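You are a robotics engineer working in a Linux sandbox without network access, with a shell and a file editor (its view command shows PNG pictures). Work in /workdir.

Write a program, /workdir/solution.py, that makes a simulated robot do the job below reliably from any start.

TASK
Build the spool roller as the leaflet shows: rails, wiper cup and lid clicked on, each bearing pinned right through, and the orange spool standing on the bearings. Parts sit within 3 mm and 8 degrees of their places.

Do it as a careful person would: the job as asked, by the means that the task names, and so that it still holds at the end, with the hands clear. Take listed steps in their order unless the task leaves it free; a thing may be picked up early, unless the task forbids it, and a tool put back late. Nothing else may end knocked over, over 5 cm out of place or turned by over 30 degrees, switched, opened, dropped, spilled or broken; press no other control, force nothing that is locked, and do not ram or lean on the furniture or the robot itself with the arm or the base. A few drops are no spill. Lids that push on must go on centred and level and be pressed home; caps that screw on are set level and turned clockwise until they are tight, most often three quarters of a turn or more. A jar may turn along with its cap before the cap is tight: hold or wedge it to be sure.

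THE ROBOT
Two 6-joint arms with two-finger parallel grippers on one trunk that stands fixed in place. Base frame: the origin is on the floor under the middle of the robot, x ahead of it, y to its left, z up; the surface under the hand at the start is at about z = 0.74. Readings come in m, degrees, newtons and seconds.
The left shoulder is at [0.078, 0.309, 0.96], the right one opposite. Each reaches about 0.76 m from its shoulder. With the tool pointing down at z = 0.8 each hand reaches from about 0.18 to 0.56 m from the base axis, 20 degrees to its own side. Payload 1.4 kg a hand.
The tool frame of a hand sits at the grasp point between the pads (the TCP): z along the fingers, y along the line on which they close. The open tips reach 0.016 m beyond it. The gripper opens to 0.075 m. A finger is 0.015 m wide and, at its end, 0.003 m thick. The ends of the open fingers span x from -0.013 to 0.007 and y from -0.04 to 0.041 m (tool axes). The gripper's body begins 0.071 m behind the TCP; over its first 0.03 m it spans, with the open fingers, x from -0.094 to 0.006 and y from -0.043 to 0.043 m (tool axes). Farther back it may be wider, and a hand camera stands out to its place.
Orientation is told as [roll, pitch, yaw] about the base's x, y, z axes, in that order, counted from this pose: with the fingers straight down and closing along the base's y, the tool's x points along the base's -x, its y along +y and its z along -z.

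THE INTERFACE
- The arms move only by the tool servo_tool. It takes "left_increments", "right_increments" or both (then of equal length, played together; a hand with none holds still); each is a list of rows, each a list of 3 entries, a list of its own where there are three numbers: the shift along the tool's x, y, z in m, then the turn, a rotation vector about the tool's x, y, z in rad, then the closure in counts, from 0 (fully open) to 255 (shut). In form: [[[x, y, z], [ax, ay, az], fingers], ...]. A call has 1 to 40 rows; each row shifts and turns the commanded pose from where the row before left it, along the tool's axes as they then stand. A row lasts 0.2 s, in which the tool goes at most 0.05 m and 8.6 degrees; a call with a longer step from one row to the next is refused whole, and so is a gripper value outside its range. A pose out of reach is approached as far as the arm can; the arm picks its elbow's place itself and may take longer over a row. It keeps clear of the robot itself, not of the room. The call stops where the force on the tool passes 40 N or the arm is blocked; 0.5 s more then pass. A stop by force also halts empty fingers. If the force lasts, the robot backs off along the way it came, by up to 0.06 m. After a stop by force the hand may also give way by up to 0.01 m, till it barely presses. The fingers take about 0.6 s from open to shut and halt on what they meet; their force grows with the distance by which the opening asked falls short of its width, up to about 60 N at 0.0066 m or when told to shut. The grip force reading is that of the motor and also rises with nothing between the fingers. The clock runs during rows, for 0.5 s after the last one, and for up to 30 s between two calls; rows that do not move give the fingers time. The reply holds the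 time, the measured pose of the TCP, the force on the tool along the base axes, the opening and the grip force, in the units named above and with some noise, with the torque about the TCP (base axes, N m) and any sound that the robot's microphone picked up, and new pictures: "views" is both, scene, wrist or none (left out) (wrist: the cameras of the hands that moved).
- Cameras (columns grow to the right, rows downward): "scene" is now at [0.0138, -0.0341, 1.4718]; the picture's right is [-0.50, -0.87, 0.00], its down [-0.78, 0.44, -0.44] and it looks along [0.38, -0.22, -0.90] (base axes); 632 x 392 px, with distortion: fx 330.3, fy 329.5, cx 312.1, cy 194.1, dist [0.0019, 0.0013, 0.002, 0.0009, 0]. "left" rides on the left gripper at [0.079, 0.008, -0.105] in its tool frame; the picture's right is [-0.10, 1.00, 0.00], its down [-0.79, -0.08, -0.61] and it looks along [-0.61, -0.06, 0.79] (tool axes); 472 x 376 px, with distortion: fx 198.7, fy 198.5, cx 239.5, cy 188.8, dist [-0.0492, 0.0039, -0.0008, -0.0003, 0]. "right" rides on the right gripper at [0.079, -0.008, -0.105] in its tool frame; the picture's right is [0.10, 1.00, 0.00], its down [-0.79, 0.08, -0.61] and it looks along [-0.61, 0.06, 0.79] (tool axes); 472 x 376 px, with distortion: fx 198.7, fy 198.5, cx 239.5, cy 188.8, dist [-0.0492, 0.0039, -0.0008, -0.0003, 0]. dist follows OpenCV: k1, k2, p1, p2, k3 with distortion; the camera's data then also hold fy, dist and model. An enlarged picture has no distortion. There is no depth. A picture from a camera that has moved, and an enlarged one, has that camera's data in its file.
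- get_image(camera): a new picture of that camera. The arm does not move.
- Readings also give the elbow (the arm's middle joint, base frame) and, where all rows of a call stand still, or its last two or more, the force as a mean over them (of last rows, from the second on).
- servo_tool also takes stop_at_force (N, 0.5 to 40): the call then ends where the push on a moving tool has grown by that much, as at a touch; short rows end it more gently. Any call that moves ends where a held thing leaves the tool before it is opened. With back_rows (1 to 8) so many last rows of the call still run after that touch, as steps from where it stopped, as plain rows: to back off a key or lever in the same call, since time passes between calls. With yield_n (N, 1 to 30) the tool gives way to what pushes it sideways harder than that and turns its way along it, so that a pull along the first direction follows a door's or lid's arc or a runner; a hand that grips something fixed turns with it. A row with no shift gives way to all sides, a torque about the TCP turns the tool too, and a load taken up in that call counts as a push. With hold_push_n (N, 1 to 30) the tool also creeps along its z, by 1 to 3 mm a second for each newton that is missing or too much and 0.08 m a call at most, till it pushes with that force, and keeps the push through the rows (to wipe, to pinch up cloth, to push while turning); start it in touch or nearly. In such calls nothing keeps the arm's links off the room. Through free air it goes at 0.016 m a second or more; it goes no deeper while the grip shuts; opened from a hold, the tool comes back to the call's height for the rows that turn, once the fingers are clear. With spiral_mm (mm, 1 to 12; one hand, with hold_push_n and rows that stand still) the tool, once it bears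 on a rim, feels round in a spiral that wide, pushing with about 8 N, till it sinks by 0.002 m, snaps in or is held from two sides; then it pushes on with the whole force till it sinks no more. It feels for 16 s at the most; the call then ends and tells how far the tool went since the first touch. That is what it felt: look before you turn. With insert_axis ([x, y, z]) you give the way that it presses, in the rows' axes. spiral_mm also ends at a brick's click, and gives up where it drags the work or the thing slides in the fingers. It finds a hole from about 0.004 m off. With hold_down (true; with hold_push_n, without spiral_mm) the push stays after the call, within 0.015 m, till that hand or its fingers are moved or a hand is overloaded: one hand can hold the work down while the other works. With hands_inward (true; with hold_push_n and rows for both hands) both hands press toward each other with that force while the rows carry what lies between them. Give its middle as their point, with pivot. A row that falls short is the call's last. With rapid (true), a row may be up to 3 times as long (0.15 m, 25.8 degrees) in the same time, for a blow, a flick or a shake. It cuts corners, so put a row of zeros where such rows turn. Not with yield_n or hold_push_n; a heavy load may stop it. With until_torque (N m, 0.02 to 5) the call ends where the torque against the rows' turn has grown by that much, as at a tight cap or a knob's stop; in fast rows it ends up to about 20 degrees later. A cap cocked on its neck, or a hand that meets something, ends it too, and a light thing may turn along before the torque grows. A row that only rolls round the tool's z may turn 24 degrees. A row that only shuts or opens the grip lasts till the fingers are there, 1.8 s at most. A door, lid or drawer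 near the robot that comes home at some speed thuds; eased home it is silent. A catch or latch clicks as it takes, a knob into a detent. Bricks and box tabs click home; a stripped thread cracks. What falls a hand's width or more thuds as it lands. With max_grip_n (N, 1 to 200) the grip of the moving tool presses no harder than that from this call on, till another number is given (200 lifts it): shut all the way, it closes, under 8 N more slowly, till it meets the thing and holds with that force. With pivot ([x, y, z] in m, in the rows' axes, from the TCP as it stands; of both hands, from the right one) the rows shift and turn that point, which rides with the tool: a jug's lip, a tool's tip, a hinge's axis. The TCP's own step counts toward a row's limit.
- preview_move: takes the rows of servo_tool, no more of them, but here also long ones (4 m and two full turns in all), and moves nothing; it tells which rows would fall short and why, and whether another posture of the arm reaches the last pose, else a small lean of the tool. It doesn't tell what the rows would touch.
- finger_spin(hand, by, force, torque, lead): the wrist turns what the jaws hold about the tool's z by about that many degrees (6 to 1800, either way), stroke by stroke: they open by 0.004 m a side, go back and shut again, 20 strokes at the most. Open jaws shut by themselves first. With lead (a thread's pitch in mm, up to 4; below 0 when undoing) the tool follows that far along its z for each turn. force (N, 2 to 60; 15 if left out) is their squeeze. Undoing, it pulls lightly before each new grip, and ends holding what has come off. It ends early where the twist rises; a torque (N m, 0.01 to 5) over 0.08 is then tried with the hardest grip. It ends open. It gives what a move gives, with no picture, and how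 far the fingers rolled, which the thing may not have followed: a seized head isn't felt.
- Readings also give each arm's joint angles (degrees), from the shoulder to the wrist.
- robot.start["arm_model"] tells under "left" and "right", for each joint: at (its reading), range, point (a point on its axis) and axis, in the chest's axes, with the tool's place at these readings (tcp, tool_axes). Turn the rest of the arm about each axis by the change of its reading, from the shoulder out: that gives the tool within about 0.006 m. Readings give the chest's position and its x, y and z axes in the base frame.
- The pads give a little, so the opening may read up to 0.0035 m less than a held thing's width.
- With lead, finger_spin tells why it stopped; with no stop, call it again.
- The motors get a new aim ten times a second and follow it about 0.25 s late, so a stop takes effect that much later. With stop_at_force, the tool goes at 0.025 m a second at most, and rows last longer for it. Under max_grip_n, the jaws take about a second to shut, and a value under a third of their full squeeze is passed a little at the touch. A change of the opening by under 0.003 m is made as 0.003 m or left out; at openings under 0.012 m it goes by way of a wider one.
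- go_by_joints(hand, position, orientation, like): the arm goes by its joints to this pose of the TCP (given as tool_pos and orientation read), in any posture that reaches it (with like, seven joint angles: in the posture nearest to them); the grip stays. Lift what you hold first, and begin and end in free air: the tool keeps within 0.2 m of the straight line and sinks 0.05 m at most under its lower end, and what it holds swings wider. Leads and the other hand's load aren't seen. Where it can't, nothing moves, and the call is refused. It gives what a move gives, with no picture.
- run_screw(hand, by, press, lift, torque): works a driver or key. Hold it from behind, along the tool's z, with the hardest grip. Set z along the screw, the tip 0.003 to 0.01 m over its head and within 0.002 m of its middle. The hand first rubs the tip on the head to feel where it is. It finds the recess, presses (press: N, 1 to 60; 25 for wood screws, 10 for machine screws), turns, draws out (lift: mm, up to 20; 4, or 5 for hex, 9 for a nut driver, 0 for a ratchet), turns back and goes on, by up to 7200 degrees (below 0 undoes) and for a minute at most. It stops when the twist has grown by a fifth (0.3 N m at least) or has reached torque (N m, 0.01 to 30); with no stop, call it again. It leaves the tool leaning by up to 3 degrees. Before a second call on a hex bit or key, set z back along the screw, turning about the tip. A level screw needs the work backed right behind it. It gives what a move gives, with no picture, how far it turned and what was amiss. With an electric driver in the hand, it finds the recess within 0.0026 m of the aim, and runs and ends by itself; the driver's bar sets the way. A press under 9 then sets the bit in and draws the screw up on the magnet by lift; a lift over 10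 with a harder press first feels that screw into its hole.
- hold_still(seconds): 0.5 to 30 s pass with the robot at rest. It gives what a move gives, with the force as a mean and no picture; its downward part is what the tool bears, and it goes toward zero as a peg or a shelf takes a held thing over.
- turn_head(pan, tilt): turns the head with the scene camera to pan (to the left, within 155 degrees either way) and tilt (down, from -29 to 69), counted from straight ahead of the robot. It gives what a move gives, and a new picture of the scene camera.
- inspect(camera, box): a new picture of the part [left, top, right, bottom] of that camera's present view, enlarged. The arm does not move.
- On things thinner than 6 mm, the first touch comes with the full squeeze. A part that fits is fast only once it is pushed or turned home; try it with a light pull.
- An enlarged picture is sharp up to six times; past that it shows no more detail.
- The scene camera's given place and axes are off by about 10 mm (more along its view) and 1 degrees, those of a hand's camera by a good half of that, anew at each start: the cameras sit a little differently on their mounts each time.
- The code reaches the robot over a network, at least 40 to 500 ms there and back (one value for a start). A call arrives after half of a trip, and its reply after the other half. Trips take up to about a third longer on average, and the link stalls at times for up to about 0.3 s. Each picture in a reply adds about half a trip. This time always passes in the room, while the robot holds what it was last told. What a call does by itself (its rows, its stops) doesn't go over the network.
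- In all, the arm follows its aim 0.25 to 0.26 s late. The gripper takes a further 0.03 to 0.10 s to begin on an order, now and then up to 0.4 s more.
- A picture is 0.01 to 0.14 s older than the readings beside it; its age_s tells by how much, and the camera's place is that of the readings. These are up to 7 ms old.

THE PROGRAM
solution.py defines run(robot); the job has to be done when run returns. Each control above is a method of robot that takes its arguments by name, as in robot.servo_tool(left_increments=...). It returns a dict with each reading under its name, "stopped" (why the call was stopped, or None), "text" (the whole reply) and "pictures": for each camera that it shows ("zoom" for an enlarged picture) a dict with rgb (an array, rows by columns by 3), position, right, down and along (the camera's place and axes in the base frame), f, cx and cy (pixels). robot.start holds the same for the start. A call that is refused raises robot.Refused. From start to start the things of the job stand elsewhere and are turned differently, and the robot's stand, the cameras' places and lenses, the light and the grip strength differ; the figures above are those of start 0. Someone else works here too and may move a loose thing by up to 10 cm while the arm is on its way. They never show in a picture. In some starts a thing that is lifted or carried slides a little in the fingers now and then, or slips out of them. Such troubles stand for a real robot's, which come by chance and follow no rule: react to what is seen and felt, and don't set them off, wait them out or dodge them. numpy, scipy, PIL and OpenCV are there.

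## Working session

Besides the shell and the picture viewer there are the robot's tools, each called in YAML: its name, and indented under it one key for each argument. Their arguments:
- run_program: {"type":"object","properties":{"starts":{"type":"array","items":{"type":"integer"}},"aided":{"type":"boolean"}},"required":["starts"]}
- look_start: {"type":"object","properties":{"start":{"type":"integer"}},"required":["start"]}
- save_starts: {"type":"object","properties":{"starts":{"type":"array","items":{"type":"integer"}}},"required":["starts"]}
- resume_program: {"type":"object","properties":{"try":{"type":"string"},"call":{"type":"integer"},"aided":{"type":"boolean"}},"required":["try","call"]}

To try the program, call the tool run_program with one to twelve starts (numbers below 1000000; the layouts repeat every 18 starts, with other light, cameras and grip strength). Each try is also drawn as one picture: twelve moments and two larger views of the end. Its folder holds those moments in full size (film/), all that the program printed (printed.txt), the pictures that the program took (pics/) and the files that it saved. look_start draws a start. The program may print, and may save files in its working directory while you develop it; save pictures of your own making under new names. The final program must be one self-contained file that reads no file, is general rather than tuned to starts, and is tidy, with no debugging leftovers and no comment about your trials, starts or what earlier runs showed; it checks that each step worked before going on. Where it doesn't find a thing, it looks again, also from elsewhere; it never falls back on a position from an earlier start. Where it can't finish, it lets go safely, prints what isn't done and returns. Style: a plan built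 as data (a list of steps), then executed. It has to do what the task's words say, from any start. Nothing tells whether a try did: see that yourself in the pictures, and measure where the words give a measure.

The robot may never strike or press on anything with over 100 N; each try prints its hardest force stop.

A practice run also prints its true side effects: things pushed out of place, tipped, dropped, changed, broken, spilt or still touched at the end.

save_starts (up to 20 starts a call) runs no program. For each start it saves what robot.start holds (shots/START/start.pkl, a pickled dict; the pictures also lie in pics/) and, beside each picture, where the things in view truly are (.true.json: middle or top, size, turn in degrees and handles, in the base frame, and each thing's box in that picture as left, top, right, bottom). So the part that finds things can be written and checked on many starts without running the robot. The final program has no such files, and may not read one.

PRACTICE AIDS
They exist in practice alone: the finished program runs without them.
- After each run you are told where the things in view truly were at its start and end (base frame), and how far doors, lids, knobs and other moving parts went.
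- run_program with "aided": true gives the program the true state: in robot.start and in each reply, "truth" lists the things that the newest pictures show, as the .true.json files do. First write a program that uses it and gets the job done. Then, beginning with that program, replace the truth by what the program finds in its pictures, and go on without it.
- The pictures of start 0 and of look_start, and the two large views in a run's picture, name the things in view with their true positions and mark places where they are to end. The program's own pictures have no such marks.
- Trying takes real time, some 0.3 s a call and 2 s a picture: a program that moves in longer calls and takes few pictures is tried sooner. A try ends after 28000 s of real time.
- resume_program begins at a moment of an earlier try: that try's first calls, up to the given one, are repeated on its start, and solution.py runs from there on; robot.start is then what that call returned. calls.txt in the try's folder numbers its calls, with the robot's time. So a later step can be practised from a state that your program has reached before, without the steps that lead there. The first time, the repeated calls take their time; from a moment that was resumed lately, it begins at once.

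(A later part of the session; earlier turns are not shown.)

run_program:
  starts: [356,360,365,366,367,368,369,370,371,372]
  aided: true

```text
start 356: the program ran to its end; ended at 674 s after 472 calls; force stops 0; side effects: none; picture: runs/041_start356/film.png
truly, at the start (base frame, m): ball bearing middle [0.335, 0.19, 0.758], turned 0.0 degrees; white axle pin middle [0.353, 0.26, 0.759], turned 0.0 degrees; ball bearing middle [0.399, 0.19, 0.758], turned 0.0 degrees; white axle pin middle [0.401, 0.26, 0.759], turned 180.0 degrees; ball bearing middle [0.463, 0.19, 0.758], turned 0.0 degrees; white axle pin middle [0.449, 0.26, 0.759], turned 180.0 degrees; ball bearing middle [0.527, 0.19, 0.758], turned 0.0 degrees; white axle pin middle [0.497, 0.26, 0.759], turned 0.0 degrees; yellow felt plug middle [0.333, 0.131, 0.753], turned 61.0 degrees; orange filament spool middle [0.445, -0.2, 0.816], turned -85.0 degrees; blue rail middle [0.45, -0.033, 0.758], turned -84.0 degrees; blue rail middle [0.444, -0.102, 0.758], turned -99.0 degrees; green wiper cup middle [0.279, 0.158, 0.754], turned 68.0 degrees; green wiper lid middle [0.325, -0.082, 0.752], turned -90.0 degrees; roller base middle [0.432, 0.04, 0.75], turned -90.0 degrees; blue whistle middle [0.357, 0.513, 0.748], turned -10.0 degrees
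truly, at the end (base frame, m): ball bearing middle [0.412, 0.061, 0.778], turned 0.0 degrees; white axle pin middle [0.353, 0.26, 0.759], turned 0.0 degrees; ball bearing middle [0.497, 0.06, 0.778], turned 0.0 degrees; white axle pin middle [0.401, 0.26, 0.759], turned 180.0 degrees; ball bearing middle [0.498, 0.02, 0.778], turned 0.0 degrees; white axle pin middle [0.449, 0.26, 0.759], turned 180.0 degrees; ball bearing middle [0.413, 0.02, 0.778], turned 180.0 degrees; white axle pin middle [0.497, 0.26, 0.759], turned 0.0 degrees; yellow felt plug middle [0.333, 0.131, 0.753], turned 61.0 degrees; orange filament spool middle [0.445, -0.2, 0.816], turned -85.0 degrees; blue rail middle [0.455, 0.06, 0.77], turned -90.0 degrees; blue rail middle [0.455, 0.019, 0.77], turned -90.0 degrees; green wiper cup middle [0.279, 0.158, 0.754], turned 68.0 degrees; green wiper lid middle [0.325, -0.082, 0.752], turned -90.0 degrees; blue whistle middle [0.357, 0.513, 0.748], turned -10.0 degrees; yellow boat middle [0.467, 0.52, 0.75], turned 8.0 degrees
right rail: the rail has slid in the fingers
near right bearing: the bearing has left the fingers
near right bearing: the bearing is not where it was
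near right bearing: the fingers did not get the bearing
near right bearing: the fingers did not get the bearing
near right bearing: the fingers did not get the bearing
Not done: near right bearing, far left pin, near left pin, far right pin, near right pin, wiper cup, felt plug, wiper lid, spool

start 360: the program ran to its end; ended at 1476 s after 985 calls; force stops 0; side effects: none; picture: runs/041_start360/film.png
truly, at the start (base frame, m): ball bearing middle [0.385, 0.04, 0.758], turned 0.0 degrees; white axle pin middle [0.403, 0.11, 0.759], turned 0.0 degrees; ball bearing middle [0.449, 0.04, 0.758], turned 0.0 degrees; white axle pin middle [0.451, 0.11, 0.759], turned 180.0 degrees; ball bearing middle [0.513, 0.04, 0.758], turned 0.0 degrees; white axle pin middle [0.499, 0.11, 0.759], turned 180.0 degrees; ball bearing middle [0.577, 0.04, 0.758], turned 0.0 degrees; white axle pin middle [0.547, 0.11, 0.759], turned 0.0 degrees; yellow felt plug middle [0.287, 0.056, 0.753], turned 147.0 degrees; orange filament spool middle [0.495, -0.35, 0.816], turned -85.0 degrees; blue rail middle [0.417, -0.205, 0.758], turned -95.0 degrees; blue rail middle [0.486, -0.28, 0.758], turned -68.0 degrees; green wiper cup middle [0.329, -0.106, 0.754], turned -105.0 degrees; green wiper lid middle [0.303, -0.193, 0.752], turned -178.0 degrees; roller base middle [0.482, -0.11, 0.75], turned -90.0 degrees; blue whistle middle [0.407, 0.363, 0.748], turned -10.0 degrees
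truly, at the end (base frame, m): ball bearing middle [0.547, -0.09, 0.778], turned -2.0 degrees; white axle pin middle [0.547, -0.136, 0.779], turned 180.0 degrees; ball bearing middle [0.463, -0.09, 0.778], turned -1.0 degrees; white axle pin middle [0.547, -0.085, 0.779], turned -180.0 degrees; ball bearing middle [0.547, -0.131, 0.778], turned 0.0 degrees; white axle pin middle [0.463, -0.085, 0.779], turned 180.0 degrees; ball bearing middle [0.462, -0.131, 0.778], turned 180.0 degrees; white axle pin middle [0.463, -0.135, 0.779], turned 180.0 degrees; yellow felt plug middle [0.411, -0.11, 0.777], turned 116.0 degrees; orange filament spool middle [0.505, -0.11, 0.852], turned -2.0 degrees; blue rail middle [0.505, -0.09, 0.77], turned -90.0 degrees; blue rail middle [0.505, -0.131, 0.77], turned -90.0 degrees; green wiper cup middle [0.411, -0.11, 0.766], turned -1.0 degrees; green wiper lid middle [0.411, -0.11, 0.786], turned 31.0 degrees; blue whistle middle [0.407, 0.363, 0.748], turned -10.0 degrees; white toy box right lid wing middle [0.388, 0.557, 0.741], turned to 0.0 degrees (shut 90.0, open 0.0)
truly, parts that move: white toy box lid flap turns from 90 (shut) to 0 (open) degrees: 0 at the start, 0 to 0 on the way, 0 at the end; white toy box right lid wing turns from 90 (shut) to 0 (open) degrees: 0 at the start, 0 to 0 on the way, 0 at the end
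right rail: the rail is not where it was
near left bearing: the bearing has left the fingers
far left pin: the pin has left the fingers
wiper cup: the cup has left the fingers
wiper cup: the cup is not where it was
felt plug: the plug has left the fingers
wiper lid: the lid has left the fingers
The spool roller is built.

start 365: the program ran to its end; ended at 1187 s after 761 calls; force stops 0; side effects: none; picture: runs/041_start365/film.png
truly, at the start (base frame, m): ball bearing middle [0.285, 0.14, 0.758], turned 0.0 degrees; white axle pin middle [0.303, 0.21, 0.759], turned 0.0 degrees; ball bearing middle [0.349, 0.14, 0.758], turned 0.0 degrees; white axle pin middle [0.351, 0.21, 0.759], turned 180.0 degrees; ball bearing middle [0.413, 0.14, 0.758], turned 0.0 degrees; white axle pin middle [0.399, 0.21, 0.759], turned 180.0 degrees; ball bearing middle [0.477, 0.14, 0.758], turned 0.0 degrees; white axle pin middle [0.447, 0.21, 0.759], turned 0.0 degrees; yellow felt plug middle [0.442, 0.271, 0.753], turned -69.0 degrees; orange filament spool middle [0.395, -0.25, 0.816], turned -85.0 degrees; blue rail middle [0.375, -0.108, 0.758], turned -97.0 degrees; blue rail middle [0.287, -0.175, 0.758], turned -107.0 degrees; green wiper cup middle [0.232, 0.207, 0.754], turned 17.0 degrees; green wiper lid middle [0.195, -0.059, 0.752], turned -1.0 degrees; roller base middle [0.382, -0.01, 0.75], turned -90.0 degrees; blue whistle middle [0.307, 0.463, 0.748], turned -10.0 degrees
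truly, at the end (base frame, m): ball bearing middle [0.364, 0.01, 0.778], turned -1.0 degrees; white axle pin middle [0.447, 0.015, 0.779], turned 179.0 degrees; ball bearing middle [0.447, 0.009, 0.778], turned -1.0 degrees; white axle pin middle [0.364, 0.015, 0.779], turned -1.0 degrees; ball bearing middle [0.362, -0.03, 0.778], turned -1.0 degrees; white axle pin middle [0.447, -0.036, 0.779], turned -1.0 degrees; ball bearing middle [0.447, -0.031, 0.778], turned 174.0 degrees; white axle pin middle [0.408, 0.182, 0.747], turned -113.0 degrees; yellow felt plug middle [0.442, 0.271, 0.753], turned -69.0 degrees; orange filament spool middle [0.395, -0.25, 0.816], turned -85.0 degrees; blue rail middle [0.405, 0.01, 0.77], turned -91.0 degrees; blue rail middle [0.405, -0.031, 0.77], turned -91.0 degrees; green wiper cup middle [0.232, 0.207, 0.754], turned 17.0 degrees; green wiper lid middle [0.195, -0.059, 0.752], turned -1.0 degrees; blue whistle middle [0.307, 0.463, 0.748], turned -10.0 degrees; yellow boat middle [0.417, 0.47, 0.75], turned 8.0 degrees
far right bearing: the bearing has left the fingers
near right pin: the pin has left the fingers
near right pin: no pin can be reached
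near right pin: no pin can be reached
near right pin: no pin can be reached
near right pin: the pin is not where it was
Not done: near right pin, wiper cup, felt plug, wiper lid, spool

start 366: the program ran to its end; ended at 540 s after 381 calls; force stops 0; side effects: none; picture: runs/041_start366/film.png
truly, at the start (base frame, m): ball bearing middle [0.385, 0.04, 0.758], turned 0.0 degrees; white axle pin middle [0.403, 0.11, 0.759], turned 0.0 degrees; ball bearing middle [0.449, 0.04, 0.758], turned 0.0 degrees; white axle pin middle [0.451, 0.11, 0.759], turned 180.0 degrees; ball bearing middle [0.513, 0.04, 0.758], turned 0.0 degrees; white axle pin middle [0.499, 0.11, 0.759], turned 180.0 degrees; ball bearing middle [0.577, 0.04, 0.758], turned 0.0 degrees; white axle pin middle [0.547, 0.11, 0.759], turned 0.0 degrees; yellow felt plug middle [0.584, -0.024, 0.753], turned 133.0 degrees; orange filament spool middle [0.495, -0.35, 0.816], turned -85.0 degrees; blue rail middle [0.393, -0.194, 0.758], turned -95.0 degrees; blue rail middle [0.46, -0.272, 0.758], turned -74.0 degrees; green wiper cup middle [0.288, 0.056, 0.754], turned 55.0 degrees; green wiper lid middle [0.355, -0.077, 0.752], turned -58.0 degrees; blue whistle middle [0.407, 0.363, 0.748], turned -10.0 degrees; white toy box right lid wing middle [0.388, 0.557, 0.741], turned to 0.0 degrees (shut 90.0, open 0.0)
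truly, at the end (base frame, m): ball bearing middle [0.547, -0.09, 0.778], turned 0.0 degrees; white axle pin middle [0.403, 0.11, 0.759], turned 0.0 degrees; ball bearing middle [0.463, -0.089, 0.778], turned 180.0 degrees; white axle pin middle [0.451, 0.11, 0.759], turned 180.0 degrees; ball bearing middle [0.547, -0.131, 0.778], turned 180.0 degrees; white axle pin middle [0.499, 0.11, 0.759], turned 180.0 degrees; ball bearing middle [0.609, 0.081, 0.755], turned 47.0 degrees; white axle pin middle [0.547, 0.11, 0.759], turned 0.0 degrees; yellow felt plug middle [0.584, -0.024, 0.753], turned 133.0 degrees; orange filament spool middle [0.495, -0.35, 0.816], turned -85.0 degrees; blue rail middle [0.505, -0.09, 0.77], turned -90.0 degrees; blue rail middle [0.505, -0.131, 0.77], turned -90.0 degrees; green wiper cup middle [0.288, 0.056, 0.754], turned 55.0 degrees; green wiper lid middle [0.355, -0.077, 0.752], turned -58.0 degrees; blue whistle middle [0.407, 0.363, 0.748], turned -10.0 degrees; white toy box right lid wing middle [0.388, 0.557, 0.741], turned to 0.0 degrees (shut 90.0, open 0.0)
truly, parts that move: white toy box right lid wing turns from 90 (shut) to 0 (open) degrees: 0 at the start, 0 to 0 on the way, 0 at the end
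near right bearing: the bearing has left the fingers
near right bearing: no bearing can be reached
near right bearing: the bearing is not where it was
near right bearing: the bearing is not where it was
near right bearing: no bearing can be reached
Not done: near right bearing, far left pin, near left pin, far right pin, near right pin, wiper cup, felt plug, wiper lid, spool

start 367: the program ran to its end; ended at 2089 s after 1272 calls; force stops 0; side effects: none; picture: runs/041_start367/film.png
truly, at the start (base frame, m): ball bearing middle [0.435, 0.19, 0.758], turned 0.0 degrees; white axle pin middle [0.453, 0.26, 0.759], turned 0.0 degrees; ball bearing middle [0.499, 0.19, 0.758], turned 0.0 degrees; white axle pin middle [0.501, 0.26, 0.759], turned 180.0 degrees; ball bearing middle [0.563, 0.19, 0.758], turned 0.0 degrees; white axle pin middle [0.549, 0.26, 0.759], turned 180.0 degrees; ball bearing middle [0.627, 0.19, 0.758], turned 0.0 degrees; white axle pin middle [0.597, 0.26, 0.759], turned 0.0 degrees; yellow felt plug middle [0.39, 0.031, 0.753], turned -112.0 degrees; orange filament spool middle [0.545, -0.2, 0.816], turned -85.0 degrees; blue rail middle [0.427, -0.056, 0.758], turned -100.0 degrees; blue rail middle [0.588, -0.06, 0.758], turned -88.0 degrees; green wiper cup middle [0.456, 0.132, 0.754], turned 102.0 degrees; green wiper lid middle [0.391, 0.147, 0.752], turned -22.0 degrees; roller base middle [0.532, 0.04, 0.75], turned -90.0 degrees; blue whistle middle [0.457, 0.513, 0.748], turned -10.0 degrees
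truly, at the end (base frame, m): ball bearing middle [0.597, 0.06, 0.778], turned 1.0 degrees; white axle pin middle [0.513, 0.013, 0.779], turned 1.0 degrees; ball bearing middle [0.512, 0.059, 0.778], turned 0.0 degrees; white axle pin middle [0.512, 0.065, 0.779], turned -179.0 degrees; ball bearing middle [0.598, 0.019, 0.778], turned 1.0 degrees; white axle pin middle [0.597, 0.065, 0.779], turned 1.0 degrees; ball bearing middle [0.513, 0.019, 0.778], turned -177.0 degrees; white axle pin middle [0.598, 0.014, 0.779], turned -179.0 degrees; yellow felt plug middle [0.461, 0.039, 0.777], turned -110.0 degrees; orange filament spool middle [0.555, 0.04, 0.852], turned 1.0 degrees; blue rail middle [0.555, 0.06, 0.77], turned -89.0 degrees; blue rail middle [0.555, 0.019, 0.77], turned -89.0 degrees; green wiper cup middle [0.461, 0.039, 0.766], turned -179.0 degrees; green wiper lid middle [0.461, 0.039, 0.786], turned -176.0 degrees; blue whistle middle [0.457, 0.513, 0.748], turned -10.0 degrees; yellow boat middle [0.567, 0.52, 0.75], turned 8.0 degrees
left rail: the rail has left the fingers
far left pin: the pin has left the fingers
far left pin: the pin is not where it was
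far left pin: the pin is not where it was
far right pin: the fingers have met something
far right pin: the fingers have met something
far right pin: the pin has left the fingers
wiper lid: the lid has left the fingers
wiper lid: the hand has no room
wiper lid: the lid is not where it was
The spool roller is built.

start 368: the program ran to its end; ended at 1630 s after 984 calls; force stops 0; side effects: none; picture: runs/041_start368/film.png
truly, at the start (base frame, m): ball bearing middle [0.335, 0.14, 0.758], turned 0.0 degrees; white axle pin middle [0.353, 0.21, 0.759], turned 0.0 degrees; ball bearing middle [0.399, 0.14, 0.758], turned 0.0 degrees; white axle pin middle [0.401, 0.21, 0.759], turned 180.0 degrees; ball bearing middle [0.463, 0.14, 0.758], turned 0.0 degrees; white axle pin middle [0.449, 0.21, 0.759], turned 180.0 degrees; ball bearing middle [0.527, 0.14, 0.758], turned 0.0 degrees; white axle pin middle [0.497, 0.21, 0.759], turned 0.0 degrees; yellow felt plug middle [0.368, 0.337, 0.753], turned -152.0 degrees; orange filament spool middle [0.445, -0.25, 0.816], turned -85.0 degrees; blue rail middle [0.392, -0.076, 0.758], turned -86.0 degrees; blue rail middle [0.369, -0.164, 0.758], turned -121.0 degrees; green wiper cup middle [0.27, 0.038, 0.754], turned 143.0 degrees; green wiper lid middle [0.264, -0.122, 0.752], turned 132.0 degrees; roller base middle [0.432, -0.01, 0.75], turned -90.0 degrees; blue whistle middle [0.357, 0.463, 0.748], turned -10.0 degrees
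truly, at the end (base frame, m): ball bearing middle [0.413, 0.011, 0.778], turned -1.0 degrees; white axle pin middle [0.497, 0.015, 0.779], turned 179.0 degrees; ball bearing middle [0.497, 0.011, 0.778], turned -1.0 degrees; white axle pin middle [0.413, 0.016, 0.779], turned 179.0 degrees; ball bearing middle [0.497, -0.03, 0.778], turned 0.0 degrees; white axle pin middle [0.497, -0.035, 0.779], turned 180.0 degrees; ball bearing middle [0.413, -0.03, 0.778], turned 0.0 degrees; white axle pin middle [0.413, -0.035, 0.779], turned -1.0 degrees; yellow felt plug middle [0.361, -0.01, 0.777], turned 156.0 degrees; orange filament spool middle [0.445, -0.25, 0.816], turned -85.0 degrees; blue rail middle [0.455, 0.011, 0.77], turned -91.0 degrees; blue rail middle [0.455, -0.03, 0.77], turned -90.0 degrees; green wiper cup middle [0.361, -0.01, 0.766], turned 89.0 degrees; green wiper lid middle [0.298, -0.142, 0.752], turned -117.0 degrees; blue whistle middle [0.357, 0.463, 0.748], turned -10.0 degrees; yellow boat middle [0.467, 0.47, 0.75], turned 8.0 degrees
wiper lid: the lid has left the fingers
wiper lid: the lid is not where it was
wiper lid: the lid is not where it was
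wiper lid: the hand has no room
wiper lid: no lid is to be seen
Not done: wiper lid, spool

start 369: the program ran to its end; ended at 1459 s after 924 calls; force stops 0; side effects: none; picture: runs/041_start369/film.png
truly, at the start (base frame, m): ball bearing middle [0.335, 0.19, 0.758], turned 0.0 degrees; white axle pin middle [0.353, 0.261, 0.759], turned 0.0 degrees; ball bearing middle [0.399, 0.19, 0.758], turned 0.0 degrees; white axle pin middle [0.401, 0.261, 0.759], turned 180.0 degrees; ball bearing middle [0.463, 0.19, 0.758], turned 0.0 degrees; white axle pin middle [0.449, 0.261, 0.759], turned 180.0 degrees; ball bearing middle [0.527, 0.19, 0.758], turned 0.0 degrees; white axle pin middle [0.497, 0.261, 0.759], turned 0.0 degrees; yellow felt plug middle [0.451, 0.116, 0.753], turned 53.0 degrees; orange filament spool middle [0.445, -0.2, 0.816], turned -85.0 degrees; blue rail middle [0.424, -0.062, 0.758], turned -87.0 degrees; blue rail middle [0.424, -0.12, 0.758], turned -104.0 degrees; green wiper cup middle [0.269, 0.132, 0.754], turned 158.0 degrees; green wiper lid middle [0.256, -0.128, 0.752], turned 15.0 degrees; roller base middle [0.432, 0.04, 0.75], turned -90.0 degrees; blue whistle middle [0.357, 0.513, 0.748], turned -10.0 degrees
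truly, at the end (base frame, m): ball bearing middle [0.413, 0.06, 0.778], turned 0.0 degrees; white axle pin middle [0.497, 0.065, 0.779], turned -180.0 degrees; ball bearing middle [0.497, 0.061, 0.778], turned 0.0 degrees; white axle pin middle [0.413, 0.065, 0.779], turned -180.0 degrees; ball bearing middle [0.498, 0.02, 0.778], turned 2.0 degrees; white axle pin middle [0.498, 0.015, 0.779], turned -179.0 degrees; ball bearing middle [0.413, 0.019, 0.778], turned -177.0 degrees; white axle pin middle [0.413, 0.014, 0.779], turned -180.0 degrees; orange filament spool middle [0.455, 0.04, 0.852], turned 1.0 degrees; blue rail middle [0.455, 0.019, 0.77], turned -89.0 degrees; blue rail middle [0.455, 0.06, 0.77], turned -90.0 degrees; green wiper cup middle [0.361, 0.04, 0.766], turned -179.0 degrees; green wiper lid middle [0.361, 0.04, 0.786], turned 3.0 degrees; blue whistle middle [0.357, 0.513, 0.748], turned -10.0 degrees; yellow boat middle [0.466, 0.52, 0.75], turned 8.0 degrees; white toy box lid flap middle [0.44, 0.62, 0.741], turned to 0.0 degrees (shut 90.0, open 0.0)
truly, parts that move: white toy box lid flap turns from 90 (shut) to 0 (open) degrees: 0 at the start, 0 to 0 on the way, 0 at the end
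left rail: the rail has left the fingers
far right bearing: the bearing has left the fingers
felt plug: the plug has left the fingers
felt plug: the plug is not where it was
felt plug: the plug is not where it was
spool: the spool has slid in the fingers
The spool roller is built.

start 370: the program ran to its end; ended at 1607 s after 969 calls; force stops 0; side effects: none; picture: runs/041_start370/film.png
truly, at the start (base frame, m): ball bearing middle [0.435, 0.09, 0.758], turned 0.0 degrees; white axle pin middle [0.453, 0.16, 0.759], turned 0.0 degrees; ball bearing middle [0.499, 0.09, 0.758], turned 0.0 degrees; white axle pin middle [0.501, 0.16, 0.759], turned 180.0 degrees; ball bearing middle [0.563, 0.09, 0.758], turned 0.0 degrees; white axle pin middle [0.549, 0.16, 0.759], turned 180.0 degrees; ball bearing middle [0.627, 0.09, 0.758], turned 0.0 degrees; white axle pin middle [0.597, 0.16, 0.759], turned 0.0 degrees; yellow felt plug middle [0.396, -0.22, 0.753], turned 106.0 degrees; orange filament spool middle [0.545, -0.3, 0.816], turned -85.0 degrees; blue rail middle [0.46, -0.149, 0.75], turned 72.0 degrees; blue rail middle [0.533, -0.236, 0.758], turned -95.0 degrees; green wiper cup middle [0.436, 0.035, 0.754], turned -105.0 degrees; green wiper lid middle [0.333, -0.091, 0.752], turned 36.0 degrees; roller base middle [0.532, -0.06, 0.75], turned -90.0 degrees; blue whistle middle [0.457, 0.413, 0.748], turned -10.0 degrees
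truly, at the end (base frame, m): ball bearing middle [0.597, -0.039, 0.778], turned -1.0 degrees; white axle pin middle [0.597, -0.035, 0.779], turned 179.0 degrees; ball bearing middle [0.513, -0.039, 0.778], turned -1.0 degrees; white axle pin middle [0.513, -0.034, 0.779], turned 179.0 degrees; ball bearing middle [0.597, -0.08, 0.778], turned 180.0 degrees; ball bearing middle [0.513, -0.08, 0.778], turned 4.0 degrees; white axle pin middle [0.513, -0.085, 0.779], turned 180.0 degrees; orange filament spool middle [0.567, -0.375, 0.775], turned 94.0 degrees; blue rail middle [0.555, -0.08, 0.77], turned 90.0 degrees; blue rail middle [0.555, -0.039, 0.77], turned -91.0 degrees; green wiper cup middle [0.461, -0.06, 0.766], turned -91.0 degrees; green wiper lid middle [0.461, -0.06, 0.786], turned 30.0 degrees; blue whistle middle [0.457, 0.413, 0.748], turned -10.0 degrees; white toy box right lid wing middle [0.438, 0.607, 0.741], turned to 0.0 degrees (shut 90.0, open 0.0); white toy box lid flap middle [0.54, 0.52, 0.741], turned to 0.0 degrees (shut 90.0, open 0.0); yellow boat middle [0.567, 0.42, 0.75], turned 8.0 degrees
truly, parts that move: white toy box right lid wing turns from 90 (shut) to 0 (open) degrees: 0 at the start, 0 to 0 on the way, 0 at the end; white toy box lid flap turns from 90 (shut) to 0 (open) degrees: 0 at the start, 0 to 0 on the way, 0 at the end
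wiper cup: the cup has left the fingers
wiper lid: the lid has left the fingers
spool: the spool has left the fingers
spool: no spool can be reached
spool: no spool can be reached
spool: no spool can be reached
spool: no spool can be reached
Not done: spool

start 371: the program ran to its end; ended at 1747 s after 1050 calls; force stops 0; side effects: none; picture: runs/041_start371/film.png
truly, at the start (base frame, m): ball bearing middle [0.285, 0.09, 0.758], turned 0.0 degrees; white axle pin middle [0.303, 0.16, 0.759], turned 0.0 degrees; ball bearing middle [0.349, 0.09, 0.758], turned 0.0 degrees; white axle pin middle [0.351, 0.16, 0.759], turned 180.0 degrees; ball bearing middle [0.413, 0.09, 0.758], turned 0.0 degrees; white axle pin middle [0.399, 0.16, 0.759], turned 180.0 degrees; ball bearing middle [0.477, 0.09, 0.758], turned 0.0 degrees; white axle pin middle [0.447, 0.16, 0.759], turned 0.0 degrees; yellow felt plug middle [0.459, 0.058, 0.753], turned 3.0 degrees; orange filament spool middle [0.395, -0.3, 0.816], turned -85.0 degrees; blue rail middle [0.414, -0.149, 0.758], turned -73.0 degrees; blue rail middle [0.269, -0.155, 0.758], turned -77.0 degrees; green wiper cup middle [0.261, 0.015, 0.754], turned -27.0 degrees; green wiper lid middle [0.195, -0.026, 0.752], turned -36.0 degrees; roller base middle [0.382, -0.06, 0.75], turned -90.0 degrees; blue whistle middle [0.307, 0.413, 0.748], turned -10.0 degrees
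truly, at the end (base frame, m): ball bearing middle [0.448, -0.081, 0.778], turned 1.0 degrees; white axle pin middle [0.447, -0.034, 0.779], turned -180.0 degrees; ball bearing middle [0.362, -0.041, 0.778], turned -165.0 degrees; white axle pin middle [0.363, -0.035, 0.779], turned -180.0 degrees; ball bearing middle [0.447, -0.04, 0.778], turned 0.0 degrees; white axle pin middle [0.448, -0.086, 0.779], turned -180.0 degrees; ball bearing middle [0.363, -0.081, 0.778], turned 0.0 degrees; white axle pin middle [0.363, -0.086, 0.779], turned 0.0 degrees; yellow felt plug middle [0.311, -0.061, 0.777], turned -22.0 degrees; orange filament spool middle [0.405, -0.059, 0.852], turned 1.0 degrees; blue rail middle [0.405, -0.04, 0.77], turned -90.0 degrees; blue rail middle [0.405, -0.081, 0.77], turned 90.0 degrees; green wiper cup middle [0.311, -0.061, 0.766], turned 1.0 degrees; green wiper lid middle [0.311, -0.061, 0.786], turned -45.0 degrees; blue whistle middle [0.307, 0.413, 0.748], turned -10.0 degrees; yellow boat middle [0.417, 0.42, 0.75], turned 8.0 degrees
near right bearing: the bearing has left the fingers
wiper cup: the cup has left the fingers
wiper cup: the cup is not where it was
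wiper cup: the cup is not where it was
spool: the spool has left the fingers
The spool roller is built.

start 372: the program ran to its end; ended at 1167 s after 761 calls; force stops 0; side effects: none; picture: runs/041_start372/film.png
truly, at the start (base frame, m): ball bearing middle [0.385, 0.14, 0.758], turned 0.0 degrees; white axle pin middle [0.403, 0.211, 0.759], turned 0.0 degrees; ball bearing middle [0.449, 0.14, 0.758], turned 0.0 degrees; white axle pin middle [0.451, 0.211, 0.759], turned 180.0 degrees; ball bearing middle [0.513, 0.14, 0.758], turned 0.0 degrees; white axle pin middle [0.499, 0.211, 0.759], turned 180.0 degrees; ball bearing middle [0.577, 0.14, 0.758], turned 0.0 degrees; white axle pin middle [0.547, 0.211, 0.759], turned 0.0 degrees; yellow felt plug middle [0.371, 0.259, 0.753], turned 57.0 degrees; orange filament spool middle [0.495, -0.25, 0.816], turned -85.0 degrees; blue rail middle [0.441, -0.091, 0.758], turned -88.0 degrees; blue rail middle [0.39, -0.144, 0.758], turned -88.0 degrees; green wiper cup middle [0.293, 0.038, 0.754], turned -118.0 degrees; green wiper lid middle [0.318, -0.073, 0.752], turned 99.0 degrees; roller base middle [0.482, -0.01, 0.75], turned -90.0 degrees; blue whistle middle [0.407, 0.463, 0.748], turned -10.0 degrees
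truly, at the end (base frame, m): ball bearing middle [0.547, 0.011, 0.778], turned -1.0 degrees; white axle pin middle [0.547, 0.016, 0.779], turned 179.0 degrees; ball bearing middle [0.463, 0.012, 0.778], turned -1.0 degrees; white axle pin middle [0.463, 0.016, 0.779], turned 179.0 degrees; ball bearing middle [0.547, -0.03, 0.778], turned -1.0 degrees; white axle pin middle [0.386, 0.269, 0.747], turned 63.0 degrees; ball bearing middle [0.462, -0.029, 0.778], turned -1.0 degrees; white axle pin middle [0.547, -0.035, 0.779], turned 179.0 degrees; yellow felt plug middle [0.37, 0.257, 0.753], turned 56.0 degrees; orange filament spool middle [0.495, -0.25, 0.816], turned -85.0 degrees; blue rail middle [0.505, -0.03, 0.77], turned -91.0 degrees; blue rail middle [0.505, 0.011, 0.77], turned -91.0 degrees; green wiper cup middle [0.293, 0.038, 0.754], turned -118.0 degrees; green wiper lid middle [0.318, -0.073, 0.752], turned 99.0 degrees; blue whistle middle [0.407, 0.463, 0.748], turned -10.0 degrees; yellow boat middle [0.516, 0.47, 0.75], turned 8.0 degrees
truly, parts that move: white toy box right lid wing turns from 90 (shut) to 0 (open) degrees: 0 at the start, 0 to 0 on the way, 0 at the end
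far right pin: the pin has left the fingers
near right pin: no pin can be reached
near right pin: no pin can be reached
near right pin: no pin is to be seen
near right pin: no pin is to be seen
near right pin: no pin is to be seen
Not done: near right pin, wiper cup, felt plug, wiper lid, spool
```

```bash
cd /workdir && wc -l src/*.py && ls runs | tail -30
```

```text
    49 src/dbg.py
   299 src/p1_geom.py
   301 src/p2_vision.py
   372 src/p3_arm.py
   181 src/p4_parts.py
   238 src/p5_survey.py
   229 src/p6_reach.py
   621 src/p7_job.py
  2290 total
039_start344
039_start346
039_start347
039_start348
039_start349
039_start350
039_start351
039_start353
040_start354
040_start355
040_start356
040_start357
040_start358
040_start359
040_start360
040_start361
040_start362
040_start363
040_start364
040_start365
041_start356
041_start360
041_start365
041_start366
041_start367
041_start368
041_start369
041_start370
041_start371
041_start372
```

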